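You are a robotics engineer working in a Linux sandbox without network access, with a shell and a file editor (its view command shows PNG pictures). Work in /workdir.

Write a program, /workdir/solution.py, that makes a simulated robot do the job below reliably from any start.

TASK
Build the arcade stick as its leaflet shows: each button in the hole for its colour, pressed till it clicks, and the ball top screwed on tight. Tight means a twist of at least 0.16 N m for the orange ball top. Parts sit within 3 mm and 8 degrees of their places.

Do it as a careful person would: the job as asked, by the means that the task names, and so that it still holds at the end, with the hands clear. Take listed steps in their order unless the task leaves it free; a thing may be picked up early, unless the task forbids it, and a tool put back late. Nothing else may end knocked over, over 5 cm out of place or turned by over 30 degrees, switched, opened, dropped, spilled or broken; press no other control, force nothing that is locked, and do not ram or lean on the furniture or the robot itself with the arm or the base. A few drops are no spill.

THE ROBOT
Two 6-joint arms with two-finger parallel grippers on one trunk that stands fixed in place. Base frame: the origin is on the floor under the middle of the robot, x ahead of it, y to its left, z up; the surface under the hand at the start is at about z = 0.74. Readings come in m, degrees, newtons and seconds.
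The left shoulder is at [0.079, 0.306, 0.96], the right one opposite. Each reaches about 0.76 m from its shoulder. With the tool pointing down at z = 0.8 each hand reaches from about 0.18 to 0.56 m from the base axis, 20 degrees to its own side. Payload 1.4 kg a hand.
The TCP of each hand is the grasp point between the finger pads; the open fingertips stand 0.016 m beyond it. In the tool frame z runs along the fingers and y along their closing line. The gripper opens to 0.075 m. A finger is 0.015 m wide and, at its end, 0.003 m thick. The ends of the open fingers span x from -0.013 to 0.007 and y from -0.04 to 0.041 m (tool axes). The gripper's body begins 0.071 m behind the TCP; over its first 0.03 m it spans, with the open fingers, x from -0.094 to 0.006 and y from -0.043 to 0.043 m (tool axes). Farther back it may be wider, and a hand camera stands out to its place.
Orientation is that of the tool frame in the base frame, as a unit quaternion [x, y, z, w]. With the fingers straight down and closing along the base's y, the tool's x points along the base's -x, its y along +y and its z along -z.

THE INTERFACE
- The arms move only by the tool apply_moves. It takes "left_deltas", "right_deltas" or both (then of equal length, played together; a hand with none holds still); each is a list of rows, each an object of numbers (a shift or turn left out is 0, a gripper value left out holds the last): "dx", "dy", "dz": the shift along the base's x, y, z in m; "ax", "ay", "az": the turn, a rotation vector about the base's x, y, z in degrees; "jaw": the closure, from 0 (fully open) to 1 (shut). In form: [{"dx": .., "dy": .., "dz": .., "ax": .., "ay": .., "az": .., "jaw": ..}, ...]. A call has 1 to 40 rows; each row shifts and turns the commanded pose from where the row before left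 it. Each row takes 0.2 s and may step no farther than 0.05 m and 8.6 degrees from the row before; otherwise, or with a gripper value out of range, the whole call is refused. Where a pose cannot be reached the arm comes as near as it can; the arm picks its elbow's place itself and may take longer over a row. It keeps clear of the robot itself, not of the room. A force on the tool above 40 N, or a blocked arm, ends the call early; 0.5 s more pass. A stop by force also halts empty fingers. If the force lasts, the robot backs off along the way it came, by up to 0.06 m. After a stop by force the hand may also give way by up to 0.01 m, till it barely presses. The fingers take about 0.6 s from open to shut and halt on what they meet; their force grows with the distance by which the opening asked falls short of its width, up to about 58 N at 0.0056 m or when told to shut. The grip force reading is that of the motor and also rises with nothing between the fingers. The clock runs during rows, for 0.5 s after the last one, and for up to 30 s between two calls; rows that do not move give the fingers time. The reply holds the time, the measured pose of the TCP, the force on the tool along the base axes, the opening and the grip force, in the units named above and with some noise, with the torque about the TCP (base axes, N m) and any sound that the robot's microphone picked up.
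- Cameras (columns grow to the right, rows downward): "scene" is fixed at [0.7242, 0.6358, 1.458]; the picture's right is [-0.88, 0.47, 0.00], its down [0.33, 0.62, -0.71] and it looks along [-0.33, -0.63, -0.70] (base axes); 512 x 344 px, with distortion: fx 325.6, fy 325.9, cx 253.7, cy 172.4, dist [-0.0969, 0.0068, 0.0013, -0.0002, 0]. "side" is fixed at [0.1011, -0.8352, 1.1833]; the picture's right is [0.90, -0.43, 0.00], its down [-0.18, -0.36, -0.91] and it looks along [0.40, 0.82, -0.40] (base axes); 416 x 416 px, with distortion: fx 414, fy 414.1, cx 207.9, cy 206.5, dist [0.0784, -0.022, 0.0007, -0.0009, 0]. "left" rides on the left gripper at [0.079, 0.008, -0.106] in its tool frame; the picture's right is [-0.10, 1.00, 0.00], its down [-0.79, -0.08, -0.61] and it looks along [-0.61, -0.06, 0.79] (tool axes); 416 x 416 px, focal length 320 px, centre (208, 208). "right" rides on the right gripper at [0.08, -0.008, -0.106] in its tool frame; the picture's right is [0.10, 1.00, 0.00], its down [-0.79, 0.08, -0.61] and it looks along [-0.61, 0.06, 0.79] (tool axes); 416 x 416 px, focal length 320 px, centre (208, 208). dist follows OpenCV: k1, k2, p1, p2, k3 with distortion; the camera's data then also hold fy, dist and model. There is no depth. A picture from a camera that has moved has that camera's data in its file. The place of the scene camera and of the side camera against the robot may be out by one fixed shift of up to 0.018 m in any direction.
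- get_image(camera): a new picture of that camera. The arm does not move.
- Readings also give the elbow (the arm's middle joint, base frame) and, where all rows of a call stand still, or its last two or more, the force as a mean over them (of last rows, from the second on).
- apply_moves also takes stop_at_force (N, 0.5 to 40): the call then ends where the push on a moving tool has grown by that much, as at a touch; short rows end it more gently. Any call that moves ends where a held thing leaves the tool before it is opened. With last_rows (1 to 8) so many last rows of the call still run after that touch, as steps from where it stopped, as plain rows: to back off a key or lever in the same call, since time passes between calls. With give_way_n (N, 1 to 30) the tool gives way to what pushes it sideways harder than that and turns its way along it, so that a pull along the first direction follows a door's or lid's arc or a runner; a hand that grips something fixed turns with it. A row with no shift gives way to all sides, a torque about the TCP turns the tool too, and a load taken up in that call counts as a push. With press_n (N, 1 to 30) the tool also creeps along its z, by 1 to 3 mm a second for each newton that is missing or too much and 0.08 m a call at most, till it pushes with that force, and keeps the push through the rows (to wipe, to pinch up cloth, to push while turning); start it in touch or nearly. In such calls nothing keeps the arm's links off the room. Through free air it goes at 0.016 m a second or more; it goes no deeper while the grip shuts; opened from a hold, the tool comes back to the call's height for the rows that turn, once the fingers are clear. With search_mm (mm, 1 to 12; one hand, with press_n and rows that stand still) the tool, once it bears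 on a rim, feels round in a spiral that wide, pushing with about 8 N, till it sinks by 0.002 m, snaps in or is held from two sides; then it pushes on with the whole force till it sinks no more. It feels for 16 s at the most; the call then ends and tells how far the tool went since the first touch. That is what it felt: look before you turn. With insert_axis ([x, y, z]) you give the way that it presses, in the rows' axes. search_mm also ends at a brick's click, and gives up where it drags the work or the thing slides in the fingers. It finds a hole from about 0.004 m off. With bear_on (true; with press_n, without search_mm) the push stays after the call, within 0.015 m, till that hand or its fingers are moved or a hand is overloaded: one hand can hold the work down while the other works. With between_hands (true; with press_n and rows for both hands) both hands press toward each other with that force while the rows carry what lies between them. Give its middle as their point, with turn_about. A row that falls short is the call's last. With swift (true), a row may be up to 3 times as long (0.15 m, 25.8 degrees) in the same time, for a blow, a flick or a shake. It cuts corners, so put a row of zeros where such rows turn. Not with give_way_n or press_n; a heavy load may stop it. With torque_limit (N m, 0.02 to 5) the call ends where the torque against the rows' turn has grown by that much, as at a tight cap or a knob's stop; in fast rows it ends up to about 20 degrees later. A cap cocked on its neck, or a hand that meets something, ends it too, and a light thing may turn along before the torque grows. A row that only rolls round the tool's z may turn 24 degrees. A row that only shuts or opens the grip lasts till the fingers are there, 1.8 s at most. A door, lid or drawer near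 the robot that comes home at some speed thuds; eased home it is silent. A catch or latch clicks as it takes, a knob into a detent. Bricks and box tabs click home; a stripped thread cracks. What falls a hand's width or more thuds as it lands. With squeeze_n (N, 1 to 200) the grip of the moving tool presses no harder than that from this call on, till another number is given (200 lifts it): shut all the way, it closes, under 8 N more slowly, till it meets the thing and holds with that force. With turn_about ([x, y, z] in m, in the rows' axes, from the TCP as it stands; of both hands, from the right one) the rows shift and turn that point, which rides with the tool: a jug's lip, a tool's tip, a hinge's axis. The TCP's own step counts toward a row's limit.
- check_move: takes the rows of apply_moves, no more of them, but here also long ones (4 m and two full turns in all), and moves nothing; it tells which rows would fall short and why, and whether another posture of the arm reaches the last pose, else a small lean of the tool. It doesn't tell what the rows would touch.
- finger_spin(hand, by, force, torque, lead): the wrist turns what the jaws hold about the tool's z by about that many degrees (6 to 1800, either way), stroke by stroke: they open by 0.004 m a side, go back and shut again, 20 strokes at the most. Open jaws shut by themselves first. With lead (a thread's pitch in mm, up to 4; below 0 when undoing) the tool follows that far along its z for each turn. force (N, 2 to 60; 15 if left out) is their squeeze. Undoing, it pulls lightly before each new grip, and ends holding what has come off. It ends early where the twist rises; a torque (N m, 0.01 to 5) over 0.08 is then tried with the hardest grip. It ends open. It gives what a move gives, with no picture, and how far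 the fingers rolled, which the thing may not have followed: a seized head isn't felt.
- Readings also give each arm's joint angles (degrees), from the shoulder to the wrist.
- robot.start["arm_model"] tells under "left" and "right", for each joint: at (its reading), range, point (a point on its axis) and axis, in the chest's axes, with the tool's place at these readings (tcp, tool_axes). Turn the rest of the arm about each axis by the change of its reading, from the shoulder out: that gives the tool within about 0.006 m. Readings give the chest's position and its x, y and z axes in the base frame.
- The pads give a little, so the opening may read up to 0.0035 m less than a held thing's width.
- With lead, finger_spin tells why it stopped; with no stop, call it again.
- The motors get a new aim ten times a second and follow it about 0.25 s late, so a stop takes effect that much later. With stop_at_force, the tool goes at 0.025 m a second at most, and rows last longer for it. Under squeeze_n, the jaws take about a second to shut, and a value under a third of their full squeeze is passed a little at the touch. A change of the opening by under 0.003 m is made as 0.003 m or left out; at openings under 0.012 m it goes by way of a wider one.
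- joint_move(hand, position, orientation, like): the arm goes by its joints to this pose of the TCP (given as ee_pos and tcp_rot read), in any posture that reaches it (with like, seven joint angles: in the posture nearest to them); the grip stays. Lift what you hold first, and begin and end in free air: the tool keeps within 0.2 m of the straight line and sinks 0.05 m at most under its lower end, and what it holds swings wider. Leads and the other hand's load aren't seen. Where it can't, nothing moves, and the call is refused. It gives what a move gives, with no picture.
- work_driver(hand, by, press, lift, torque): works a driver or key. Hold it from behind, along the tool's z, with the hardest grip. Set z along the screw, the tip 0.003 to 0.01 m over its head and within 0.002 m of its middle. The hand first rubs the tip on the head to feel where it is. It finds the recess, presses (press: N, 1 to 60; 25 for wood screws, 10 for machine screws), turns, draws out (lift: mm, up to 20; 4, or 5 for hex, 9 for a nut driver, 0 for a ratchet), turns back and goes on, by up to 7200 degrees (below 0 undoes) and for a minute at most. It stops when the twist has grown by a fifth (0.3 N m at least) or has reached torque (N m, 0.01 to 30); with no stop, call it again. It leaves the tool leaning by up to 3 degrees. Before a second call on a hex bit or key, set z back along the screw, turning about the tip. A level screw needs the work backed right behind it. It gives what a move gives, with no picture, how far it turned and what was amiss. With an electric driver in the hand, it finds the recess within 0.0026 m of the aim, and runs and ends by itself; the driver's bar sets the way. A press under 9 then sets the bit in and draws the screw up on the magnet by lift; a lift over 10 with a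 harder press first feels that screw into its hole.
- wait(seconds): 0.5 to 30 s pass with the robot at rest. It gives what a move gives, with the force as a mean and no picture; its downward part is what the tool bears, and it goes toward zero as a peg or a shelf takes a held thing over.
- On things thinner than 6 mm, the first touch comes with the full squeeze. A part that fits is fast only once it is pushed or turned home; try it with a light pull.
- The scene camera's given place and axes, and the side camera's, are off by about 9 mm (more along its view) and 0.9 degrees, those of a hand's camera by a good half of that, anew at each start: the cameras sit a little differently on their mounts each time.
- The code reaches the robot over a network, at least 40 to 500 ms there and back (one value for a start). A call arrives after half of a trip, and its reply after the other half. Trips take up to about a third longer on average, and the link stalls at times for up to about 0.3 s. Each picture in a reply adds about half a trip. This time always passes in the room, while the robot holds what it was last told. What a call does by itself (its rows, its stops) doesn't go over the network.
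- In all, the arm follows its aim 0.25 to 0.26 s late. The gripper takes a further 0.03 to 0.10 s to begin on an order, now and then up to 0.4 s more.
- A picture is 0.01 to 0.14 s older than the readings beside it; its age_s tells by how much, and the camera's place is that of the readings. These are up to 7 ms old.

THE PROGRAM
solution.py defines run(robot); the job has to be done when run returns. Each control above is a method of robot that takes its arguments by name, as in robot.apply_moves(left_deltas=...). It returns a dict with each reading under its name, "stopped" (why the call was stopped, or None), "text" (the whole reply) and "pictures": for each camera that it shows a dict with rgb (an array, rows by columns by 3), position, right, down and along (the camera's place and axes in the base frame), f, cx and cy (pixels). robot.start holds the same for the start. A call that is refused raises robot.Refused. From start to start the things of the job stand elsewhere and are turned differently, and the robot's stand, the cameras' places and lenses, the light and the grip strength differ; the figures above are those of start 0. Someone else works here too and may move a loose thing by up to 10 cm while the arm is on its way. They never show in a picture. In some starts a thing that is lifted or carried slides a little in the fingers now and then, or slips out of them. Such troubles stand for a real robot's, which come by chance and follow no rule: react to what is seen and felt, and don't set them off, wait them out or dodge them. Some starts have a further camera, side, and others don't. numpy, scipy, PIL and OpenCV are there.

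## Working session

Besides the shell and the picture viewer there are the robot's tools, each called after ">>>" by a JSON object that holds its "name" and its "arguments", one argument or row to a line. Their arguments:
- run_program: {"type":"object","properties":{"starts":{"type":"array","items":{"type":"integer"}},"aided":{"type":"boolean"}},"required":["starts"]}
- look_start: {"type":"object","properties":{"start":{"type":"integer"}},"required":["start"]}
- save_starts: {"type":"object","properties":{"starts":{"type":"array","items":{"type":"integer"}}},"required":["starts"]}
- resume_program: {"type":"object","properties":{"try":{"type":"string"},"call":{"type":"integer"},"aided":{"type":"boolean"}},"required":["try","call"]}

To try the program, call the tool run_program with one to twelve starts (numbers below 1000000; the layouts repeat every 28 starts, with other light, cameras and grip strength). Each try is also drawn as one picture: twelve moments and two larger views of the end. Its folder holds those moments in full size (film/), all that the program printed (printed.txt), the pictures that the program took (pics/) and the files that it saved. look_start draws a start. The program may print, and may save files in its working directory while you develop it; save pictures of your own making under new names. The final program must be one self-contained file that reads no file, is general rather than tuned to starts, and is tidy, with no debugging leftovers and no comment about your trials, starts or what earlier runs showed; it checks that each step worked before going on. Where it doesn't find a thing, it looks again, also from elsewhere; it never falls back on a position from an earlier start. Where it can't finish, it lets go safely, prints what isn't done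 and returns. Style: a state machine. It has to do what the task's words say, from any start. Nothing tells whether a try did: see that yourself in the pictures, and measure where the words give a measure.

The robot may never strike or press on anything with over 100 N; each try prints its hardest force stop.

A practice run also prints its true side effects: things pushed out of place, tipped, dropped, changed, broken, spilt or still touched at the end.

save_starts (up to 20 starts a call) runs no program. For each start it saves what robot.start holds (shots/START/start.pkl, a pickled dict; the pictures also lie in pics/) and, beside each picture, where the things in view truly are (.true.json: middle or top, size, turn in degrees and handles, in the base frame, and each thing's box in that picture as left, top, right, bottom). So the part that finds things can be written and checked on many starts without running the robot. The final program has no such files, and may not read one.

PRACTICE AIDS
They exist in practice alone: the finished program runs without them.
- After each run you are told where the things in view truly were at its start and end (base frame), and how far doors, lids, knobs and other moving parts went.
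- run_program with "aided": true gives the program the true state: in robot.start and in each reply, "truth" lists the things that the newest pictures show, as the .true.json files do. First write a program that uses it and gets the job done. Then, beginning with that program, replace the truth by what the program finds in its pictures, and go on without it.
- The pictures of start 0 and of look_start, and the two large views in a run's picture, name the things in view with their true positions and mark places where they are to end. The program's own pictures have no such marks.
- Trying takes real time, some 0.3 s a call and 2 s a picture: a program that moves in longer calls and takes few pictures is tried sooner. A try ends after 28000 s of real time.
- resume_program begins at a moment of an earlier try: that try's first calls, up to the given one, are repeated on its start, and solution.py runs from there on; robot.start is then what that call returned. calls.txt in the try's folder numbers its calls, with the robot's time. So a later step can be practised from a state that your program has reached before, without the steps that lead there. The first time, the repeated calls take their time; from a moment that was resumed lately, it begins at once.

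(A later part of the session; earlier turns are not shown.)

```bash
cd /workdir; cat src/m0_head.py src/m1_arm.py
```

```text
"""Builds the arcade stick as its leaflet shows.

The program is a state machine (see Builder). It finds the case, calibrates the arms against
the rings printed on it, surveys the table for the parts, and then fits them in the leaflet's
order. Every part is measured before it is taken, in the hand, and once more where it sits.
Lengths are in metres and angles in radians, unless a name or a factor says otherwise.
"""
import copy
import itertools
from dataclasses import dataclass

import cv2
import numpy as np
from scipy import ndimage
from scipy.spatial.transform import Rotation

MM = 1e-3
DEG = np.pi / 180
UP = np.array([0.0, 0.0, 1.0])
SIDES = ('left', 'right')

# The case, in its own frame: origin in the middle of its top, x toward the buttons and
# y toward the stripes.
TABLE = 0.74
CASE_HALF = np.array([150, 100]) * MM
CASE_HEIGHT = 56 * MM
STICK = np.array([-95, 15]) * MM
SMALL_HOLES = np.array([(-125, 77), (-60, 77)]) * MM
BIG_HOLES = np.array([(-5, 22), (36, 34), (77, 34), (118, 26),
                      (-5, -20), (36, -8), (77, -8), (118, -16)]) * MM
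PEGS = np.array([(-80, -74), (80, -74)]) * MM
RINGS = ([(c, 15.55 * MM) for c in SMALL_HOLES] + [(c, 18.55 * MM) for c in BIG_HOLES]
         + [(STICK, 33.65 * MM)])
STRIPES = np.array([(-30, 141, 90.3, 5), (-20, 141, 81, 3.5)]) * MM   # x from, x to, y, width


# ---------------------------------------------------------------------------------------------
# Rigid transforms, as (stacks of) 4 x 4 matrices

def rigid(rotation, position):
    rotation, position = np.asarray(rotation, float), np.asarray(position, float)
    pose = np.zeros(np.broadcast_shapes(rotation.shape[:-2], position.shape[:-1]) + (4, 4))
    pose[..., :3, :3], pose[..., :3, 3], pose[..., 3, 3] = rotation, position, 1
    return pose


def shift(x=0.0, y=0.0, z=0.0):
    return rigid(np.eye(3), np.stack(np.broadcast_arrays(x, y, z), -1))


def turn(axis, angle):
    """A turn about the axis 'x', 'y' or 'z'."""
    i, j = {'x': (1, 2), 'y': (2, 0), 'z': (0, 1)}[axis]
    pose = np.tile(np.eye(4), np.shape(angle) + (1, 1))
    pose[..., i, i] = pose[..., j, j] = np.cos(angle)
    pose[..., j, i], pose[..., i, j] = np.sin(angle), -np.sin(angle)
    return pose


def invert(pose):
    back = np.swapaxes(pose[..., :3, :3], -1, -2)
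    return rigid(back, -(back @ pose[..., :3, 3:])[..., 0])


def carry(pose, points):
    """Points (n x 3) taken along by a pose, or by each of a stack of poses."""
    return points @ np.swapaxes(pose[..., :3, :3], -1, -2) + pose[..., None, :3, 3]


def displaced(pose, step):
    """The pose, shifted by step[:3] and turned about its own origin by step[3:] (base axes)."""
    step = np.asarray(step, float)
    spin = Rotation.from_rotvec(step[..., 3:].reshape(-1, 3)).as_matrix()
    spin = spin.reshape(step.shape[:-1] + (3, 3))
    return rigid(spin @ pose[..., :3, :3], pose[..., :3, 3] + step[..., :3])


def step_between(start, end):
    """The step for which displaced(start, step) is end."""
    spin = end[..., :3, :3] @ np.swapaxes(start[..., :3, :3], -1, -2)
    angles = Rotation.from_matrix(spin.reshape(-1, 3, 3)).as_rotvec()
    return np.concatenate([end[..., :3, 3] - start[..., :3, 3],
                           angles.reshape(spin.shape[:-1])], -1)


def length(vectors):
    return np.linalg.norm(vectors, axis=-1)


def unit(vectors):
    return vectors / (length(vectors)[..., None] + 1e-12)


def tilt_of(pose):
    """The angle between a pose's z and the vertical."""
    return np.arccos(np.clip(pose[..., 2, 2], -1, 1))


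def bearing(vector):
    return np.arctan2(vector[..., 1], vector[..., 0])


def wrap(angle):
    return (angle + np.pi) % (2 * np.pi) - np.pi


def cross_matrix(v):
    return np.array([[0, -v[2], v[1]], [v[2], 0, -v[0]], [-v[1], v[0], 0]])


def transfer(source, target):
    """Maps a step about the point source to the same motion as a step about the point target."""
    matrix = np.eye(6)
    matrix[:3, 3:] = -cross_matrix(np.asarray(target) - source)
    return matrix


def columns(*spreads):
    """Steps (as columns) along and about the base's axes, one for each spread that is not zero."""
    return np.diag(spreads)[:, np.nonzero(spreads)[0]]


@dataclass
class Guess:
    """A pose, with the steps (as columns; one standard deviation each) by which it may be off."""
    pose: np.ndarray
    doubt: np.ndarray

    def carried(self, pose):
        return Guess(pose @ self.pose, np.kron(np.eye(2), pose[:3, :3]) @ self.doubt)

    def widened(self, *doubts):
        vectors, values, _ = np.linalg.svd(np.hstack((self.doubt,) + doubts), full_matrices=False)
        return Guess(self.pose, (vectors * values)[:, values > 1e-7])


FINGERS_DOWN = turn('y', np.pi)


def tool_pose(position, heading, pitch):
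    """The tool, with its fingers leaning by pitch from straight down toward the heading."""
    return rigid(np.eye(3), position) @ turn('z', heading) @ turn('y', -pitch) @ FINGERS_DOWN


@dataclass
class Solid:
    """A box (three half sizes) or a drum along z (radius, half height) round its pose's origin."""
    pose: np.ndarray
    half: tuple

    def distance(self, points):
        local = abs((points - self.pose[:3, 3]) @ self.pose[:3, :3])
        if len(self.half) == 2:
            local = np.stack([np.hypot(local[..., 0], local[..., 1]), local[..., 2]], -1)
        beyond = local - self.half
        return length(np.maximum(beyond, 0)) + np.minimum(beyond.max(-1), 0)

    def corners(self):
        if len(self.half) == 3:
            return carry(self.pose, box_corners(np.negative(self.half), self.half))
        return carry(self.pose, np.vstack([circle(self.half[0], z * self.half[1], 16) for z in (-1, 1)]))


def box_corners(low, high):
    return np.array(list(itertools.product(*zip(low, high))), float)


def circle(radius, height, count):
    angle = np.linspace(0, 2 * np.pi, count, endpoint=False)
    return np.c_[radius * np.cos(angle), radius * np.sin(angle), np.full(count, height)]


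def drum(pose, radius, low, high):
    return Solid(pose @ shift(z=(low + high) / 2), (radius, (high - low) / 2))


def block(pose, low, high):
    low, high = np.array(low), np.array(high)
    return Solid(pose @ shift(*(low + high) / 2), tuple((high - low) / 2))


# ---------------------------------------------------------------------------------------------
# The arms: kinematics, calibration and motion

class Chain:
    """The nominal kinematics of an arm. Points in the arm's plane are complex: reach + i height."""

    def __init__(self, start, side):
        model = start['arm_model'][side]
        joints = [0, 1, 3, 4, 5, 6]
        chest = rigid(np.transpose(start['chest axes']), start['chest position'])
        points = carry(chest, np.array(model['point'])[joints])
        sense = np.array([-np.sign(model['axis'][0][2]), 1, 1, 1, 1, 1])
        at = np.array(model['at'])[joints] * sense * DEG
        axis = chest[:3, :3] @ model['axis'][5]
        wrist = points[4] + axis * ((points[5] - points[4]) @ axis)
        self.limits = np.sort(np.array(model['range'])[joints].T * sense * DEG, axis=0)
        self.base = points[0] * [1, 1, 0]
        flat = carry(turn('z', at[0]), np.vstack([points[1:4], wrist]) - self.base) @ [1, 0, 1j]
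        self.shoulder = flat[0]
        self.links = np.diff(flat) * np.exp(1j * np.cumsum(at[1:4]))
        self.first_pose = chest @ rigid(np.transpose(model['tool_axes']), model['tcp'])
        self.hand = -carry(invert(self.first_pose), wrist[None])[0]

    def flat_joints(self, q):
        """The elbow, the forearm's end and the wrist's middle in the arm's plane."""
        return self.shoulder + np.cumsum(self.links * np.exp(-1j * np.cumsum(q[..., 1:4], -1)), -1)

    def joint_places(self, q):
        flat, heading = self.flat_joints(q), -q[..., :1]
        return self.base + np.stack([flat.real * np.cos(heading), flat.real * np.sin(heading),
                                     flat.imag], -1)

    def forward(self, q):
        return (rigid(np.eye(3), self.joint_places(q)[..., 2, :]) @ turn('z', -q[..., 0])
                @ turn('y', q[..., 1:4].sum(-1) - np.pi) @ turn('x', q[..., 4] - np.pi / 2)
                @ turn('z', q[..., 5]) @ FINGERS_DOWN @ shift(*self.hand))

    def inverse(self, pose):
        """The joint angles for a pose; out of reach, those of the stretched arm."""
        wrist = pose[..., :3, 3] - pose[..., :3, :3] @ self.hand - self.base
        q1 = -np.arctan2(wrist[..., 1], wrist[..., 0])
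        m = turn('z', q1) @ pose @ FINGERS_DOWN
        total = np.arctan2(m[..., 0, 2], m[..., 2, 2]) + np.pi
        q5 = np.pi / 2 - np.arcsin(np.clip(m[..., 1, 2], -1, 1))
        q6 = np.arctan2(m[..., 1, 0], m[..., 1, 1])
        upper, fore, last = self.links
        span = length(wrist[..., :2]) + 1j * wrist[..., 2] - last * np.exp(-1j * total)
        span = span - self.shoulder
        bend = (abs(span) ** 2 - abs(upper) ** 2 - abs(fore) ** 2) / (2 * abs(upper * fore))
        q3 = np.angle(fore / upper) + np.arccos(np.clip(bend, -1, 1))
        q2 = np.angle((upper + fore * np.exp(-1j * q3)) / span)
        return np.stack([q1, q2, q3, total - q2 - q3, q5, q6], -1)

    def slack(self, q):
        """How far the joints are from their limits, and the elbow from being nearly straight."""
        to_limits = np.minimum(q - self.limits[0], self.limits[1] - q).min(-1)
        bend = q[..., 2] - np.angle(self.links[1] / self.links[0])
        return np.minimum(to_limits, (bend - 14 * DEG) / 2)

    def gravity(self, q):
        """Rough torques (N m) of the arm's weight on its joints 2 to 5."""
        elbow, forearm, wrist = np.moveaxis(self.flat_joints(q).real, -1, 0)
        lean, roll = q[..., 1:4].sum(-1), q[..., 4]
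        hand = wrist + 0.069 * np.sin(lean) * np.sin(roll)
        joints = [self.shoulder.real, elbow, forearm]
        masses = [(1.0, (joints[0] + elbow) / 2), (0.9, (elbow + forearm) / 2),
                  (0.4, (forearm + wrist) / 2), (1.05, hand)]
        torques = [sum(m * (r - joints[k]) for m, r in masses[k:]) for k in range(3)]
        return 9.81 * np.stack(torques + [-1.05 * 0.069 * np.cos(lean) * np.cos(roll)], -1)


# What lies between an arm's readings and its true pose: a step of its base, offsets of its six
# joints, the give of joints 2 to 5 per N m, and a step of its camera on the tool.
BASE, OFFSETS, GIVE, MOUNT = slice(0, 6), slice(6, 12), slice(12, 16), slice(16, 22)
ERROR_MEAN = np.r_[0, 0, 0, 0, -0.9 * DEG, 0, np.zeros(6),
                   np.array([0.05, 0.02, 0.33, 0.65]) * DEG, np.zeros(6)]
ERROR_SPREAD = np.r_[[4 * MM] * 3, np.array([0.25, 0.4, 0.4]) * DEG,
                     np.array([0.4, 0.5, 0.4, 3.3, 1.8, 3.0, 0.02, 0.04, 0.12, 0.15]) * DEG,
                     [5 * MM] * 3, [0.5 * DEG] * 3]
UNMODELLED = np.r_[[0.4 * MM] * 3, [0.07 * DEG] * 3]
BACKLASH = 0.1 * DEG
STIFFNESS = np.array([80, 80, 80, 10, 10, 10])   # of the joints' servos, N m per radian


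class Arm:
    """One arm. Poses are true ones unless they are called readings."""

    def __init__(self, link, side):
        self.link, self.side = link, side
        self.chain = Chain(link.state, side)
        self.given_mount = invert(self.chain.first_pose) @ camera_pose(link.state['pictures'][side])
        self.pivot = tool_pose(self.chain.base + [0.29, 0, 0.8], 0, 0)
        self.errors, self.error_spread = ERROR_MEAN.copy(), np.diag(ERROR_SPREAD)
        self.sightings, self.finger_fit, self.calibrated = [], None, False
        self.command, self.in_step = self.reading, False
        self.shunned = []      # poses of the tool at which something has gone wrong

    # -- the error model

    def bent(self, q, errors):
        give = errors[..., GIVE] * self.chain.gravity(q)
        return q + errors[..., OFFSETS] + np.pad(give, [(0, 0)] * (give.ndim - 1) + [(1, 1)])

    def base_pose(self, errors):
        """The arm's base, which is set so that the tool is about right at the pivot."""
        there = self.chain.forward(self.bent(self.chain.inverse(self.pivot), errors))
        return (displaced(rigid(np.eye(3), self.pivot[:3, 3]), errors[..., BASE])
                @ rigid(np.eye(3), -there[..., :3, 3]))

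    def true_pose(self, q, errors=None):
        errors = self.errors if errors is None else errors
        return self.base_pose(errors) @ self.chain.forward(self.bent(q, errors))

    def joints_for(self, pose):
        """The joint readings at which the tool truly has the pose."""
        wanted = self.chain.inverse(invert(self.base_pose(self.errors)) @ pose)
        q = wanted - self.errors[OFFSETS]
        for _ in range(2):
            q = q + wanted - self.bent(q, self.errors)
        return q

    def slack(self, q):
        bend = self.bent(q, self.errors)[..., 2] - np.angle(self.chain.links[1] / self.chain.links[0])
        return np.minimum(self.chain.slack(q), (bend - 10 * DEG) / 2)

    def mount(self, errors=None):
        return displaced(self.given_mount, (self.errors if errors is None else errors)[..., MOUNT])

    def camera(self, q, errors=None):
        return self.true_pose(q, errors) @ self.mount(errors)

    def play(self, q):
        """Steps of the camera (as columns) that the error model cannot foresee."""
        camera, tool = self.camera(q)[:3, 3], self.true_pose(q)[:3, 3]
        return np.c_[transfer(tool, camera) * UNMODELLED,
                     transfer(self.chain.base, camera)[:, 5] * BACKLASH]

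    def doubt(self, q):
        """Steps of the camera (as columns) that span all that is unknown about its pose."""
        trials = self.camera(q, self.errors + 0.1 * self.error_spread.T)
        return np.c_[10 * step_between(self.camera(q), trials).T, self.play(q)]

    def calibrate(self, case, case_spread):
        """Fits the errors to the sightings of the case and of the fingers; returns the case's pose."""
        q = np.array([s.q for s in self.sightings])
        seen = case @ np.array([s.camera for s in self.sightings])
        weights = np.array([np.linalg.inv(np.linalg.cholesky(s.noise)) for s in self.sightings])
        spread = np.r_[ERROR_SPREAD, case_spread]
        mean = np.r_[ERROR_MEAN, np.zeros(6)]

        def misfits(x):
            x = x * spread + mean
            moved = displaced(case, x[:, None, 22:]) @ invert(case) @ seen
            steps = step_between(moved, self.camera(q, x[:, None, :22]))
            steps = (weights @ steps[..., None])[..., 0]
            if self.finger_fit is None:
                return steps
            mount, weight = self.finger_fit
            fingers = step_between(mount, self.mount(x[:, :22])) @ weight.T
            return np.concatenate([steps, fingers[:, None]], 1)

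        x = np.zeros(len(mean))
        for tolerance in (1e4, 1e4, 100, 30, 30, 30):
            trials = misfits(x + 1e-3 * np.eye(len(x) + 1, len(x), -1))
            trust = 1 / np.sqrt(1 + (trials[0] ** 2).sum(-1, keepdims=True) / tolerance)
            slope = ((trials[1:] - trials[0]) * trust / 1e-3).reshape(len(x), -1)
            information = slope @ slope.T + np.eye(len(x))
            x = x - np.linalg.solve(information, slope @ (trials[0] * trust).ravel() + x)
        self.errors = (x * spread + mean)[:22]
        self.error_spread = ERROR_SPREAD[:, None] * np.linalg.cholesky(
            np.linalg.inv(information)[:22, :22])
        self.misfits = length(trials[0])
        self.calibrated = (self.misfits < 4).sum() > max(5, 0.7 * len(self.misfits))
        return displaced(case, x[22:] * case_spread)

    # -- readings

    def read(self, name):
        return self.link.state[f'{self.side}_{name}']

    @property
    def reading(self):
        return rigid(Rotation.from_quat(self.read('tcp_rot')).as_matrix(), self.read('ee_pos'))

    @property
    def q(self):
        return self.chain.inverse(self.reading)

    @property
    def pose(self):
        return self.true_pose(self.q)

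    @property
    def opening(self):
        return self.read('gripper_width')

    # -- motion

    def rows(self, steps, opening=None, **options):
        """Plays steps of the commanded pose; returns why they were stopped, if they were.

        The robot rounds each row, so what is lost in one is made up in the next.
        """
        rows, wanted, command = [], self.command, self.command
        for step in steps:
            wanted = displaced(wanted, step)
            row = np.rint(step_between(command, wanted) / ROW_UNITS / ROW_GRAIN) * ROW_GRAIN
            command = displaced(command, row * ROW_UNITS)
            rows.append(dict(zip(('dx', 'dy', 'dz', 'ax', 'ay', 'az'), row.round(4).tolist())))
        if opening is not None:
            rows[0]['jaw'] = float(np.clip(1 - opening / FULL_OPENING, 0, 1))
        for first in range(0, len(rows), 40):
            reply = self.link.call('apply_moves', **{f'{self.side}_deltas': rows[first:first + 40]},
                                   **options)
            if reply['stopped']:
                self.command, self.in_step = self.reading, False
                return reply['stopped']
        self.command = command
        return None

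    def get_in_step(self):
        """In free air, makes the robot's commanded pose and the one kept here the same again."""
        if not self.in_step:
            self.command = self.reading
            self.link.call('joint_move', hand=self.side, position=self.read('ee_pos'),
                           orientation=self.read('tcp_rot'), like=self.read('joint angles'))
            self.in_step = True

    def follow(self, path, stride=40 * MM, swing=7 * DEG, **options):
        """Goes through the joint readings of the path."""
        steps, last = [], self.command
        for pose in self.chain.forward(np.atleast_2d(path)):
            step = step_between(last, pose)
            count = int(max(length(step[:3]) / stride, length(step[3:]) / swing)) + 1
            steps += [step / count] * count
            last = pose
        return self.rows(steps, **options)

    def go(self, pose, **options):
        """Commands a pose nearby; friction leaves the tool a little short of it."""
        return self.follow(self.joints_for(pose), **options)

    def descend(self, pose, **options):
        """Goes on down slowly, sideways first. The tool keeps its lag, so it ends at the pose."""
        step = step_between(self.reading, self.chain.forward(self.joints_for(pose)))
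        count = max(int(abs(step[2]) / (2.5 * MM)), 1) + 1
        level = step * [1, 1, 0, 1, 1, 1]
        early = min(count, int(max(length(level[:3]) / (2 * MM), length(level[3:]) / DEG)) + 1)
        return self.rows([(step - level) / count + level * (k < early) / early for k in range(count)],
                         **options)

    def bear(self, poses, forces, **options):
        """Goes through poses at which the tool is held up, and pushes there with the forces."""
        q = self.joints_for(poses)
        nudged = self.chain.forward(q[:, None] + 1e-4 * np.eye(6))[..., :3, 3]
        levers = (nudged - self.chain.forward(q)[:, None, :3, 3]) / 1e-4
        torques = (levers @ np.asarray(forces)[..., None])[..., 0]
        return self.follow(q + torques / STIFFNESS, **options)

    def grip(self, opening, **options):
        """Works the fingers where the tool is, with no pull left in the joints."""
        lag = step_between(self.command, self.reading)
        count = int(max(length(lag[:3]) / (30 * MM), length(lag[3:]) / (7 * DEG))) + 1
        self.rows([lag / count] * count)
        return self.rows([np.zeros(6)], opening=opening, **options)


ROW_UNITS = np.array([1, 1, 1, DEG, DEG, DEG])
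ROW_GRAIN = np.repeat([1e-4, 0.01], 3)
FULL_OPENING = 75 * MM


class Link:
    """The robot, with its newest readings and what its microphone has picked up."""

    def __init__(self, robot):
        self.robot, self.state, self.sounds = robot, dict(robot.start), []

    def call(self, name, **arguments):
        reply = getattr(self.robot, name)(**arguments)
        self.state.update(reply)
        if reply.get('heard'):
            self.sounds.append(str(reply['heard']))
        return reply
```

```bash
cd /workdir; cat src/m2_see.py
```

```text
# ---------------------------------------------------------------------------------------------
# Pictures, and fitting models to them

def camera_pose(picture):
    axes = np.transpose([picture['right'], picture['down'], picture['along']])
    return rigid(Rotation.from_matrix(axes).as_matrix(), picture['position'])


class View:
    """A picture with the pose of its camera; from a hand camera, also with the arm's state."""

    def __init__(self, picture, arm=None):
        self.rgb = np.asarray(picture['rgb'], np.float32)
        self.grey = self.rgb.mean(2)
        self.size = np.array(self.grey.shape[::-1])
        self.focal = np.array([picture['f'], picture.get('fy', picture['f'])])
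        self.centre = np.array([picture['cx'], picture['cy']]) - 0.5
        self.distortion = np.array(picture.get('dist', np.zeros(5)), float)
        self.pose, self.arm = camera_pose(picture), arm
        self.hidden, self.field = np.zeros(self.grey.shape, np.uint8), None
        if arm:
            self.q = arm.chain.inverse(self.pose @ invert(arm.given_mount))
            self.opening = arm.opening
            self.relocate()

    def relocate(self):
        """Takes the camera's pose from the arm's error model, and masks the hand."""
        self.pose = self.arm.camera(self.q)
        self.hidden[:] = 0
        self.hide(carry(self.tool, piece) for piece in hand_pieces(self.opening))

    @property
    def tool(self):
        return self.pose @ invert(self.arm.mount())

    @property
    def eye(self):
        return self.pose[:3, 3]

    def project(self, points):
        """Pixels of points; those behind the camera land far outside the picture."""
        local = (points - self.eye) @ self.pose[:3, :3]
        flat = local[..., :2] / np.maximum(local[..., 2:], 0.2 * length(local)[..., None])
        if self.distortion.any():
            k1, k2, p1, p2, k3 = self.distortion
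            x, y = flat[..., 0], flat[..., 1]
            r = np.minimum(x * x + y * y, 1.5)
            gain = 1 + r * (k1 + r * (k2 + r * k3))
            flat = np.stack([x * gain + 2 * p1 * x * y + p2 * (r + 2 * x * x),
                             y * gain + 2 * p2 * x * y + p1 * (r + 2 * y * y)], -1)
        return flat * self.focal + self.centre

    def rays(self, pixels):
        matrix = np.array([[self.focal[0], 0, self.centre[0]], [0, self.focal[1], self.centre[1]],
                           [0, 0, 1]])
        flat = cv2.undistortPoints(np.reshape(pixels, (-1, 1, 2)).astype(float), matrix,
                                   self.distortion)[:, 0]
        return unit(np.c_[flat, np.ones(len(flat))] @ self.pose[:3, :3].T)

    def on_level(self, pixels, height):
        rays = self.rays(pixels)
        return self.eye + rays * (height - self.eye[2]) / np.minimum(rays[:, 2:], -1e-3)

    def hide(self, pieces):
        """Masks the outlines of convex pieces."""
        for piece in pieces:
            hull = cv2.convexHull(np.rint(self.project(piece) * 8).astype(np.int32))
            cv2.fillConvexPoly(self.hidden, hull, 1, shift=3)

    def frames(self, pixels, margin):
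        return ((pixels >= margin) & (pixels <= self.size - 1 - margin)).all(-1)

    def shows(self, pixels, margin):
        """Whether pixels lie in the picture and clear of what is masked."""
        mask = cv2.dilate(self.hidden, np.ones((2 * margin + 1, 2 * margin + 1), np.uint8))
        u, v = np.moveaxis(np.rint(np.clip(pixels, 0, self.size - 1)).astype(int), -1, 0)
        return self.frames(pixels, margin) & (mask[v, u] == 0)


def sample(image, pixels, smooth=cv2.INTER_CUBIC):
    """The image at an array (n x m x 2) of pixels."""
    return cv2.remap(image, pixels.astype(np.float32), None, smooth,
                     borderMode=cv2.BORDER_REPLICATE)


def profiles(image, pixels, normals, offsets):
    """The image across edges, at offsets along their normals, averaged a little along the edges."""
    across = pixels[:, None] + offsets[..., None] * normals[:, None]
    along = (normals[:, ::-1] * [1, -1])[:, None]
    return sum(sample(image, across + k * along) for k in (-1, 0, 1)) / 3


def peaks(score, offsets):
    """For each row of scores, the index of its peak and the offset there, between the steps."""
    index = np.clip(score.argmax(1), 1, len(offsets) - 2)
    before, at, after = (score[np.arange(len(index)), index + k] for k in (-1, 0, 1))
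    fraction = np.clip(0.5 * (before - after) / np.minimum(before - 2 * at + after, -1e-9), -1, 1)
    return index, offsets[index] + fraction * (offsets[1] - offsets[0])


def normals_of(view, points, tangents):
    """Pixels of points on lines, and the lines' normals in the picture."""
    pixels = view.project(points)
    along = unit(view.project(points + 1e-4 * tangents) - pixels)
    return pixels, along[:, ::-1] * [1, -1]


@dataclass
class Edges:
    """Model points, the pixels where their edges were found, and how many were looked for."""
    points: np.ndarray
    pixels: np.ndarray
    normals: np.ndarray
    sought: int


@dataclass
class Fit(Guess):
    seen: np.ndarray       # the pose as it looks, with the picture's bias
    matched: int
    sought: int
    surprise: float        # how many standard deviations the pose lies from the guess
    score: float = 0.0

    @property
    def share(self):
        return self.matched / max(self.sought, 1)


def fit_model(views, guess, find_edges, reaches, start=None, bias=np.zeros((6, 0))):
    """Fits a model's pose to pictures.

    find_edges(view, pose, reach) looks for the model's edges within so many pixels; it begins
    at start, if that is given. The columns of bias are steps by which the model may seem off.
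    """
    pose, doubt = guess.pose if start is None else start, np.c_[guess.doubt, bias]
    count, scales = doubt.shape[1], np.r_[[1 / MM] * 3, [0.5 / DEG] * 3]
    x = np.linalg.lstsq(np.vstack([doubt * scales[:, None], 0.1 * np.eye(count)]),
                        np.r_[step_between(guess.pose, pose) * scales, np.zeros(count)], None)[0]
    for reach in reaches:
        found = [(view, find_edges(view, pose, reach)) for view in views]
        for scale in (reach / 2, reach / 4, max(reach / 8, 0.35)):
            trials = displaced(guess.pose, (x + 1e-3 * np.eye(count + 1, count, -1)) @ doubt.T)
            misses = np.concatenate([((view.project(carry(trials, edges.points)) - edges.pixels)
                                      * edges.normals).sum(-1) for view, edges in found], 1)
            miss, slope = misses[0], (misses[1:] - misses[0]) / 1e-3
            weighted = slope / (1 + (miss / scale) ** 2) / max(scale, 0.6) ** 2
            information = weighted @ slope.T + np.eye(count)
            x = x - np.linalg.solve(information, weighted @ miss + x)
        pose = displaced(guess.pose, doubt @ x)
    own = guess.doubt.shape[1]
    return Fit(displaced(guess.pose, guess.doubt @ x[:own]),
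               guess.doubt @ np.linalg.cholesky(np.linalg.inv(information)[:own, :own]), pose,
               int((abs(miss) < 0.8).sum()), sum(edges.sought for _, edges in found), length(x))


# -- the fingers

def finger_points(points, opening):
    """Points of a finger (mm; y from its pad outward) for both fingers, in the tool's frame."""
    points = np.array(points, float) * MM + [0, opening / 2, 0]
    return [points, points * [1, -1, 1]]


def hand_pieces(opening):
    """Convex pieces that cover the hand as its camera sees it."""
    tip = [(6, 0, 15.5), (-6, 0, 15.5), (6, 3, 15), (-6, 3, 15), (-10.6, 0, 10), (6, 8.6, -16),
           (6, 0, -16), (-30.3, 0, -20)]
    root = [(6, 8.6, -16), (6, 0, -16), (-30.3, 0, -20), (6, 14.5, -28), (6, 24, -50),
            (6, 32, -72), (6, -2, -72), (-65, 0, -72)]
    body = box_corners((-94, -60, -100), (6, 60, -62)) * MM
    return finger_points(tip, opening) + finger_points(root, opening) + [body]


FINGER_EDGES = [((-30.3, 0, -20), (-10.6, 0, 10), 14), ((-3, 0, 15), (4, 0, 15), 3),
                ((6, 3.8, 8), (6, 8.6, -16), 14), ((5.85, 14.5, -28), (6.3, 23.2, -50), 8)]


def find_finger_edges(view, pose, reach):
    """The outline of the dark fingers against what is brighter."""
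    local = np.vstack([np.linspace(a, b, n) for a, b, n in FINGER_EDGES])
    tangents = np.vstack([np.tile(unit(np.subtract(b, a)), (n, 1)) for a, b, n in FINGER_EDGES])
    points = np.vstack(finger_points(local, view.opening))
    tangents = np.vstack([tangents, tangents * [-1, 1, -1]])
    pixels, normals = normals_of(view, carry(pose, points), tangents @ pose[:3, :3].T)
    offsets = np.arange(-reach - 1, reach + 1.01, 0.25)
    values = profiles(view.grey, pixels, normals, offsets)
    rise = values[:, 8:] - values[:, :-8]
    _, offset = peaks(rise, offsets[4:-4])
    good = rise.max(1) > 8
    return Edges(points[good], (pixels + offset[:, None] * normals)[good], normals[good], len(good))


# -- the case

def case_lines():
    """Points along the light lines printed on the case, with their tangents and widths."""
    rows = []
    for (x, y), radius in RINGS:
        angle = np.linspace(0, 2 * np.pi, int(radius / (0.6 * MM)), endpoint=False)
        c, s, zero = np.cos(angle), np.sin(angle), 0 * angle
        rows.append(np.c_[x + radius * c, y + radius * s, zero, -s, c, zero, zero + 1.2 * MM])
    for first, last, y, width in STRIPES:
        rows.append([(x, y, 0, 1, 0, 0, width) for x in np.arange(first + 5 * MM, last - 4 * MM, 9 * MM)])
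    rows = np.vstack(rows)
    return rows[:, :3], rows[:, 3:6], rows[:, 6]


CASE_LINES = case_lines()


def find_case_lines(view, pose, reach):
    points, tangents, widths = CASE_LINES
    places, tangents = carry(pose, points), tangents @ pose[:3, :3].T
    pixels, normals = normals_of(view, places, tangents)
    sideways = view.project(places + np.cross(tangents, pose[:3, 2]) * widths[:, None] / 2) - pixels
    half = np.maximum(abs((sideways * normals).sum(1)), 1.0)
    seen = view.shows(pixels, margin=4)
    if not seen.any():
        return Edges(points[seen], pixels[seen], normals[seen], 0)
    points, pixels, normals, half = points[seen], pixels[seen], normals[seen], half[seen, None]
    offsets = np.arange(-reach - 0.5, reach + 0.51, 0.5)
    a, b, c, d = (profiles(view.grey, pixels, normals, offsets + k)
                  for k in (-half - 0.8, -half + 0.8, half - 0.8, half + 0.8))
    contrast = np.minimum(b - a, c - d) / (np.maximum(a, d) + 8)
    best, _ = peaks(np.minimum(contrast, 0.6) + 0.05 * contrast - 0.1 * abs(offsets) / reach, offsets)
    near = abs(offsets - offsets[best, None]) <= 1.5
    index, offset = peaks((b - a + c - d) * near, offsets)
    good = contrast[np.arange(len(index)), index] > 0.1
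    return Edges(points[good], (pixels + offset[:, None] * normals)[good], normals[good], len(good))


def ridge_image(view):
    """High where the picture has thin, light lines."""
    light = cv2.GaussianBlur(np.log(view.grey + 8), (0, 0), 0.7)
    ridges = np.minimum(light - cv2.morphologyEx(light, cv2.MORPH_OPEN, np.ones((7, 7))), 0.5)
    return ridges * (view.hidden == 0)


def lock_on_case(view, guess):
    """Tries poses of the case within the doubt; returns those whose rings best meet light lines."""
    ridges = ridge_image(view)
    ridges = cv2.GaussianBlur(ridges, (0, 0), 2) - cv2.GaussianBlur(ridges, (0, 0), 8)
    slide, pad = 20, 64
    ridges = np.pad(cv2.resize(ridges, None, fx=0.5, fy=0.5, interpolation=cv2.INTER_AREA), pad)
    windows = np.lib.stride_tricks.sliding_window_view(ridges, (2 * slide + 1,) * 2)
    points = CASE_LINES[0][CASE_LINES[2] < 2 * MM][::2]
    draws = np.random.default_rng(0).normal(size=(120, guess.doubt.shape[1])) * 1.3
    results = []
    for pose in displaced(guess.pose, np.vstack([0 * draws[0], draws]) @ guess.doubt.T):
        pixels = view.project(carry(pose, points))
        corner = np.rint(pixels / 2 - 0.25).astype(int) + pad - slide
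        keep = ((corner >= 0) & (corner < windows.shape[1::-1])).all(1)
        if keep.sum() < 20:
            continue
        score = windows[corner[keep, 1], corner[keep, 0]].sum(0)
        v, u = np.unravel_index(score.argmax(), score.shape)
        middle = pixels[keep].mean(0)
        old, new = view.rays([middle, middle + 2 * np.array([u - slide, v - slide])])
        swing = transfer(view.eye, pose[:3, 3])[:, 3:] @ np.cross(old, new)
        results.append((score.max(), displaced(pose, swing)))
    return [pose for _, pose in sorted(results, key=lambda result: -result[0])[:3]]


@dataclass
class Sighting:
    """The camera's pose against the case, with its covariance, at some joint readings."""
    q: np.ndarray
    camera: np.ndarray
    noise: np.ndarray


def fit_case(view, case):
    """The case as a hand's view shows it, where it is expected within the guess; or None."""
    origin = case.pose[:3, 3]
    guess = case.widened(transfer(view.eye, origin) @ view.arm.doubt(view.q))
    middle = view.on_level(view.centre, origin[2])[0]
    blur = np.linalg.norm((transfer(origin, middle) @ guess.doubt)[:3])
    if blur < 3 * MM:
        fits = [fit_model([view], guess, find_case_lines, (6, 4, 3, 2, 2))]
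    else:
        fits = [fit_model([view], Guess(start, WIDE_DOUBT), find_case_lines, (6, 5, 4, 3, 2, 2))
                for start in lock_on_case(view, guess)]
    return max(fits, key=lambda fit: fit.matched, default=None)


WIDE_DOUBT = columns(*[15 * MM] * 3, *[4 * DEG] * 3)


def sight_case(view, case):
    """Measures the camera against the case, which is expected within the guess; or None."""
    fit = fit_case(view, case)
    if fit is not None:
        fit = fit_model([view], Guess(fit.pose, WIDE_DOUBT), find_case_lines, (2, 2, 2))
    if fit is None or fit.matched < 70 or fit.share < 0.65:
        return None
    doubt = np.c_[transfer(fit.pose[:3, 3], view.eye) @ fit.doubt, view.arm.play(view.q)]
    return Sighting(view.q, invert(fit.pose) @ view.pose, doubt @ doubt.T)


def fit_fingers(arm, views):
    """Measures the camera's pose on the tool from the outline of the fingers."""
    for view in views:
        view.pose = arm.given_mount
    doubt = transfer(arm.given_mount[:3, 3], np.zeros(3)) * ERROR_SPREAD[MOUNT] * 2
    guesses = [fit_model(views, Guess(shift(*start), doubt), find_finger_edges, (20, 14, 8, 5, 3, 2, 2))
               for start in np.vstack([np.zeros(3), np.eye(3), -np.eye(3)]) * 5 * MM]
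    fit = max(guesses, key=lambda f: f.matched)
    for view in views:
        view.relocate()
    if fit.share < 0.3:
        return None
    mount = invert(fit.pose) @ arm.given_mount
    doubt = np.c_[fit.doubt * np.sqrt(len(views)), columns(*[0.1 * MM] * 3, 0, 0, 0)]
    doubt = transfer(np.zeros(3), mount[:3, 3]) @ doubt
    return mount, np.linalg.inv(np.linalg.cholesky(doubt @ doubt.T))
```

```bash
cd /workdir; cat src/m2b_parts.py src/m2c_search.py
```

```text
# -- the parts; each has its origin in the middle of its foot, and z up

INNER_WEIGHT = 0.3      # of an edge within a part's outline, which shade may wipe out


class Shape:
    """What the parts' shapes share: how they can be held, and which poses of them look alike."""

    stands, lies = (0.0,), ()      # the tilts at which it rests on an end, and on its side

    def __init__(self, width, height, grip, holds, pitches, spins, reversible=False):
        """A hold is: where along x, how far beyond the TCP (both mm) and how unwelcome it is."""
        self.width, self.height, self.middle, self.reversible = width, height, grip * UP, reversible
        self.grasps = np.array([tool_pose([along * MM, 0, grip], 0, pitch) @ shift(z=-beyond * MM)
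                                for along, beyond, _ in holds for pitch in pitches * DEG])
        self.grasp_costs = np.repeat([cost for _, _, cost in holds], len(pitches))
        self.likes = turn('z', np.linspace(0, 2 * np.pi, spins, endpoint=False))
        if reversible:
            self.likes = np.vstack([self.likes, shift(z=height) @ turn('y', np.pi) @ self.likes])

    def resting(self, pose, level):
        """The pose, raised or lowered till the part lies on that level."""
        return shift(z=level - carry(pose, self.hull())[..., 2].min(-1)) @ pose


class Turned(Shape):
    """A part that is round about its z, given by its outline (radius, height; mm) from the foot up."""

    def __init__(self, outline, grip, bore=0.0, smooth=()):
        self.outline, self.bore = np.array(outline, float) * MM, bore * MM
        self.radius, height = self.outline.max(0)
        super().__init__(2 * self.radius, height, grip * MM, [(0, 9, 0), (0, 12, 2), (0, 14.5, 5)],
                         np.arange(-180, 180, 5), spins=24, reversible=bore > 0)
        rims = [circle(r, z, max(int(r * 2.4 / MM), 24))
                for r, z in [*self.outline, (self.bore, 0), (self.bore, height)] if r > MM]
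        sharp = np.concatenate([np.full(len(rim), k not in smooth) for k, rim in enumerate(rims)])
        self.rims = np.vstack(rims), unit(np.cross(UP, np.vstack(rims))), sharp

    def solids(self, pose):
        return [drum(pose, max(r0, r1), z0, z1)
                for (r0, z0), (r1, z1) in zip(self.outline, self.outline[1:]) if z1 - z0 > MM / 2]

    def hull(self):
        return np.vstack([circle(r, z, 16) for r, z in self.outline])

    def blocks(self, points, directions):
        """Whether the part lies in the way from each point along its direction."""
        way = points[:, None] + directions[:, None] * np.geomspace(0.7, 45, 30)[:, None] * MM
        radius, heights = length(way[..., :2]), self.outline[:, 1]
        outer = np.interp(way[..., 2], heights + 1e-9 * np.arange(len(heights)), self.outline[:, 0],
                          left=0, right=0)
        return ((radius < outer - 0.05 * MM) & (radius > self.bore + 0.05 * MM)).any(1)

    def edges(self, eye):
        """Points, tangents and weights of the edges seen from a place in the part's frame."""
        points, tangents, sharp = self.rims
        for (r0, z0), (r1, z1) in zip(self.outline, self.outline[1:]):
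            if r0 == r1 and z1 - z0 > 3 * MM and length(eye[:2]) > 1.5 * r0:
                heights = np.linspace(z0 + MM, z1 - MM, int((z1 - z0) / (2 * MM)))
                angles = bearing(eye) + np.array([-1, 1]) * np.arccos(r0 / length(eye[:2]))
                sides = np.array([(r0 * np.cos(a), r0 * np.sin(a), z) for a in angles for z in heights])
                points, tangents = np.vstack([points, sides]), np.vstack([tangents, 0 * sides + UP])
                sharp = np.r_[sharp, np.ones(len(sides), bool)]
        toward = unit(eye - points)
        inner = self.blocks(points, -toward)
        seen = ~self.blocks(points, toward) & (sharp | ~inner)
        return points[seen], tangents[seen], np.where(inner, INNER_WEIGHT, 1)[seen]


class Ball(Turned):
    """A ball with a flat round its threaded hole."""

    def __init__(self, radius, middle):
        angles = np.r_[np.arcsin(-middle / radius), np.arange(-45, 91, 15) * DEG]
        super().__init__(np.c_[radius * np.cos(angles), middle + radius * np.sin(angles)], middle)

    def edges(self, eye):
        toward = eye - self.middle
        sine = self.radius / length(toward)
        frame = Rotation.align_vectors([toward], [UP])[0].as_matrix()
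        limb = circle(self.radius * np.sqrt(1 - sine ** 2), self.radius * sine, 60)
        return limb @ frame.T + self.middle, unit(np.cross(UP, limb)) @ frame.T, np.ones(60)


class Bar(Shape):
    """A block that is held across its y, given by its sizes and the rounding of its top (mm)."""

    def __init__(self, sizes, rounding):
        self.half, self.rounding = np.array(sizes) * MM / 2, rounding * MM
        super().__init__(*2 * self.half[1:], 1.25 * self.half[2],
                         [(along, 10, (along / 30) ** 2) for along in range(-90, 91, 15)],
                         np.arange(-45, 46, 5), spins=2)

    def solids(self, pose):
        return [Solid(pose @ shift(z=self.half[2]), tuple(self.half))]

    def hull(self):
        return self.solids(np.eye(4))[0].corners()

    def edges(self, eye):
        """Only the outline: the rounded edges within it do not show."""
        points, tangents, eye = [], [], eye - self.half[2] * UP
        for axis, across in enumerate(([1, 2], [0, 2], [0, 1])):
            count = int(np.clip(self.half[axis] / (1.5 * MM), 4, 40))
            for signs in itertools.product((-1, 1), repeat=2):
                rounding = self.rounding * (axis == 2 or signs[1] > 0)
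                middle = (self.half[across] - rounding) * signs
                toward = (eye[across] - middle) @ [1, 1j]
                angles = np.angle(toward) + np.array([-1, 1]) * np.arccos(rounding / abs(toward))
                normals = np.c_[np.cos(angles), np.sin(angles)]
                for normal in normals[(normals * signs > 0).all(1)]:
                    line = np.zeros((count, 3))
                    line[:, across] = middle + rounding * normal
                    line[:, axis] = np.linspace(-1, 1, count) * (self.half[axis] - self.rounding)
                    points.append(line + self.half[2] * UP)
                    tangents.append(np.tile(np.eye(3)[axis], (count, 1)))
        points = np.vstack(points)
        return points, np.vstack(tangents), np.ones(len(points))


def button_shape(body, flange, cap):
    shape = Turned([(body, 0), (body, 21), (flange, 21), (flange, 23.8), (cap, 25.6), (cap, 29.9),
                    (cap / 2, 32.2), (0, 33)], grip=22.5, smooth=(1, 6))
    shape.stands, shape.lies = (0.0, np.pi), (np.arctan2(21, flange - body),)
    return shape


BIG_BUTTON = button_shape(14.25, 17.05, 12.55)
SMALL_BUTTON = button_shape(11.5, 13.9, 9.5)
COVER = Turned([(7.05, 0), (7.05, 31.2)], grip=23, bore=4.8)
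COVER.lies = (np.pi / 2,)
WASHER = Turned([(21.1, 0), (21.1, 2.5)], grip=1.25, bore=7.8)
BALL = Ball(17.5, 15.5)
REST = Bar((220, 40, 17), 5)


def edge_field(view):
    """For each pixel, the direction (as a doubled angle) and the clearness of its colour edge."""
    if view.field is None:
        smooth = cv2.GaussianBlur(view.rgb, (0, 0), 0.8)
        across, down = (cv2.Sobel(smooth, cv2.CV_32F, *order) / 8 for order in ((1, 0), (0, 1)))
        power = (across ** 2 + down ** 2).sum(2)
        floor = 4 * np.median(power) + (0.025 * smooth.mean(2)) ** 2
        field = np.dstack([(across ** 2 - down ** 2).sum(2), 2 * (across * down).sum(2)])
        view.field = field / (power + floor)[..., None]
    return view.field


def seen_edges(view, shape, pose):
    """The part's edges that the view shows: points on the part, pixels, normals and weights."""
    points, tangents, weights = shape.edges(carry(invert(pose), view.eye[None])[0])
    places = carry(pose, points)
    pixels, normals = normals_of(view, places, tangents @ pose[:3, :3].T)
    seen = view.shows(pixels, 2)
    if view.arm:
        local = carry(invert(view.tool), places)
        seen |= ((abs(local[:, 1]) < view.opening / 2 + 2 * MM) & view.frames(pixels, 2)
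                 & (pixels[:, 1] < 0.8 * view.size[1]))
    return points[seen], pixels[seen], normals[seen], weights[seen]


def doubled(normals):
    return np.c_[normals[:, 0] ** 2 - normals[:, 1] ** 2, 2 * normals[:, 0] * normals[:, 1]]


def edge_score(view, shape, pose):
    """How well (up to 1) the picture bears out the part's edges."""
    _, pixels, normals, weights = seen_edges(view, shape, pose)
    if len(pixels) < 8:
        return 0.0
    field = sample(edge_field(view), pixels[None], cv2.INTER_LINEAR)[0]
    return float((field * doubled(normals)).sum(1) @ weights / (weights.sum() + 3))


def lock_on_part(view, shape, guess, draws):
    """Tries poses of a part within the guess; returns those whose edges best meet the picture's."""
    origin, doubt = guess.pose[:3, 3], guess.doubt
    along = unit(origin - view.eye)
    across = doubt[:3] - np.outer(along, along @ doubt[:3])
    spread = np.linalg.norm(across, 2) * view.focal[0] / length(origin - view.eye)
    slide = int(np.clip(3 * spread, 2, 45))
    field = np.pad(edge_field(view), [(slide, slide)] * 2 + [(0, 0)])
    windows = np.lib.stride_tricks.sliding_window_view(field, (2 * slide + 1,) * 2, (0, 1))
    offsets = np.arange(-slide, slide + 1)
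    far = 0.008 * (offsets[:, None] ** 2 + offsets ** 2) / max(spread, 1) ** 2
    steps = np.random.default_rng(0).normal(size=(draws, doubt.shape[1])) * 1.2
    steps[0] = 0
    results = []
    for step, pose in zip(steps, displaced(guess.pose, steps @ doubt.T)):
        pose[:3, 3] = origin + along * ((pose[:3, 3] - origin) @ along)
        points, tangents, weights = shape.edges(carry(invert(pose), view.eye[None])[0])
        pixels, normals = normals_of(view, carry(pose, points), tangents @ pose[:3, :3].T)
        inside = view.frames(pixels, 0)
        if inside.sum() < 8:
            continue
        u, v = np.rint(pixels[inside]).astype(int).T
        pattern = doubled(normals[inside]) * weights[inside, None] / (weights[inside].sum() + 3)
        score = np.einsum('nkij,nk->ij', windows[v, u], pattern.astype(np.float32))
        score = score - far - 0.002 * (step ** 2).sum()
        row, column = np.unravel_index(score.argmax(), score.shape)
        middle = pixels[inside].mean(0)
        old, new = view.rays([middle, middle + [column - slide, row - slide]])
        reach = length(carry(pose, points[inside]) - view.eye).mean()
        results.append((score.max(), shift(*(new - old) * reach) @ pose))
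    return [pose for _, pose in sorted(results, key=lambda result: -result[0])[:1 + draws // 15][:3]]


def edge_finder(shape):
    def find_edges(view, pose, reach):
        points, pixels, normals, _ = seen_edges(view, shape, pose)
        if not len(points):
            return Edges(points, pixels, normals, 0)
        offsets = np.arange(-reach - 1.5, reach + 1.51, 0.5)
        values = profiles(view.rgb, pixels, normals, offsets)
        steps = length(values[:, 4:] - values[:, :-4])
        offsets = offsets[2:-2]
        summit = (steps >= np.roll(steps, 1, 1)) & (steps >= np.roll(steps, -1, 1))
        summit[:, [0, -1]] = False
        best = (steps * summit * np.exp(-0.7 * (offsets / reach) ** 2)).argmax(1)
        _, offset = peaks(steps * (abs(offsets - offsets[best, None]) < 0.6), offsets)
        found = pixels + offset[:, None] * normals
        field = sample(edge_field(view), found[None], cv2.INTER_LINEAR)[0]
        good = summit.any(1) & ((field * doubled(normals)).sum(1) > 0.25)
        return Edges(points[good], found[good], normals[good], len(good))
    return find_edges


def fit_part(view, shape, guess, draws=30, blur=np.zeros((6, 0))):
    """The pose of a part that is expected within the guess, with its edge score.

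    The columns of blur are steps by which the camera's own pose makes the part seem off. Besides,
    a part's distance is told by its size, which glare and softness make look a little off.
    """
    size = np.r_[(guess.pose[:3, 3] - view.eye) * 0.2 * MM / max(shape.width, shape.height), 0, 0, 0]
    blur = Guess(guess.pose, size[:, None]).widened(blur).doubt
    starts = lock_on_part(view, shape, guess.widened(blur), draws) or [guess.pose]
    fits = [fit_model([view], guess, edge_finder(shape), (2.5, 2, 1.5, 1.5), start, blur) for start in starts]
    for fit in fits:
        fit.score = edge_score(view, shape, fit.seen)
    return max(fits, key=lambda fit: fit.score - 0.004 * fit.surprise ** 2)
# ---------------------------------------------------------------------------------------------
# Searching the table

CELL = 5 * MM
MAP_CORNER = np.array([-0.2, -1.06])
MAP_POINTS = MAP_CORNER + CELL * np.moveaxis(np.mgrid[:230, :425], 0, -1)


def from_above(view, image, height):
    """An image of the view laid out on the map at some height, and which cells the view shows."""
    points = np.dstack([MAP_POINTS, np.full(MAP_POINTS.shape[:2], height)])
    pixels = view.project(points)
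    shown = view.shows(pixels, 3) & (unit(view.eye - points)[..., 2] > np.sin(17 * DEG))
    return sample(image, pixels, cv2.INTER_LINEAR), shown


def case_patterns(yaw):
    """What the case looks like on the map: its outline, its holes and its stripes.

    Each pattern is a pair of regions, of which the first is the warmer or the lighter one.
    """
    local = CELL * np.moveaxis(np.mgrid[-42:43, -42:43], 0, -1) @ turn('z', yaw)[:2, :2]
    edge = (abs(local) - CASE_HALF).max(-1)
    holes = np.min([length(local - middle) - radius for middle, radius in RINGS[:-1]], 0)
    stripes = np.max(abs(local - [55 * MM, 86 * MM]) - [80 * MM, 7 * MM], -1)
    inside = (edge < -6 * MM) & (stripes > 6 * MM)
    return [((edge > 4 * MM) & (edge < 24 * MM), inside & (edge > -26 * MM)),
            (inside & (holes > -2 * MM) & (holes < 16 * MM), holes < -6 * MM),
            (stripes < 0, inside & (stripes < 24 * MM))]


def case_matches(view):
    """For each yaw, the pose at which the view looks most like the case, after its score (up to 3)."""
    colour, shown = from_above(view, np.log(view.rgb + 6), TABLE + CASE_HEIGHT)
    if shown.sum() < 1500:
        return []
    rows, columns_ = np.nonzero(shown)
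    window = np.s_[rows.min():rows.max() + 1, columns_.min():columns_.max() + 1]
    colour, shown = colour[window], np.float32(shown[window])
    warmth, light = (np.dstack([shown, shown * image, shown * image ** 2])
                     for image in (colour[..., 0] - colour[..., 2], colour.mean(2)))
    matches = []
    for yaw in np.arange(0, 360, 7.5) * DEG:
        score = 0
        for image, regions in zip((warmth, light, warmth), case_patterns(yaw)):
            count, first, second = np.moveaxis(
                [cv2.filter2D(image, -1, np.float32(region / region.sum()),
                              borderType=cv2.BORDER_CONSTANT) for region in regions], -1, 0)
            mean = first / (count + 1e-3)
            spread = np.maximum(second / (count + 1e-3) - mean ** 2, 0).sum(0)
            step = mean[0] - mean[1]
            score = score + count.min(0) * step / np.sqrt(step ** 2 + 2 * spread + 0.01)
        cell = np.unravel_index(score.argmax(), score.shape)
        matches.append((score[cell], shift(*MAP_POINTS[window][cell], TABLE + CASE_HEIGHT) @ turn('z', yaw)))
    return matches


def case_candidates(views):
    """Poses at which the views seem to show the case, the likeliest first."""
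    matches, poses = [], []
    for view in views:
        matches = sorted(matches + case_matches(view), key=lambda match: -match[0])
        if matches and matches[0][0] > 2.2:
            break
    for _, pose in matches:
        if all(length(step_between(pose, other) / np.repeat([0.04, 20 * DEG], 3)) > 1 for other in poses):
            poses.append(pose)
    return poses
```

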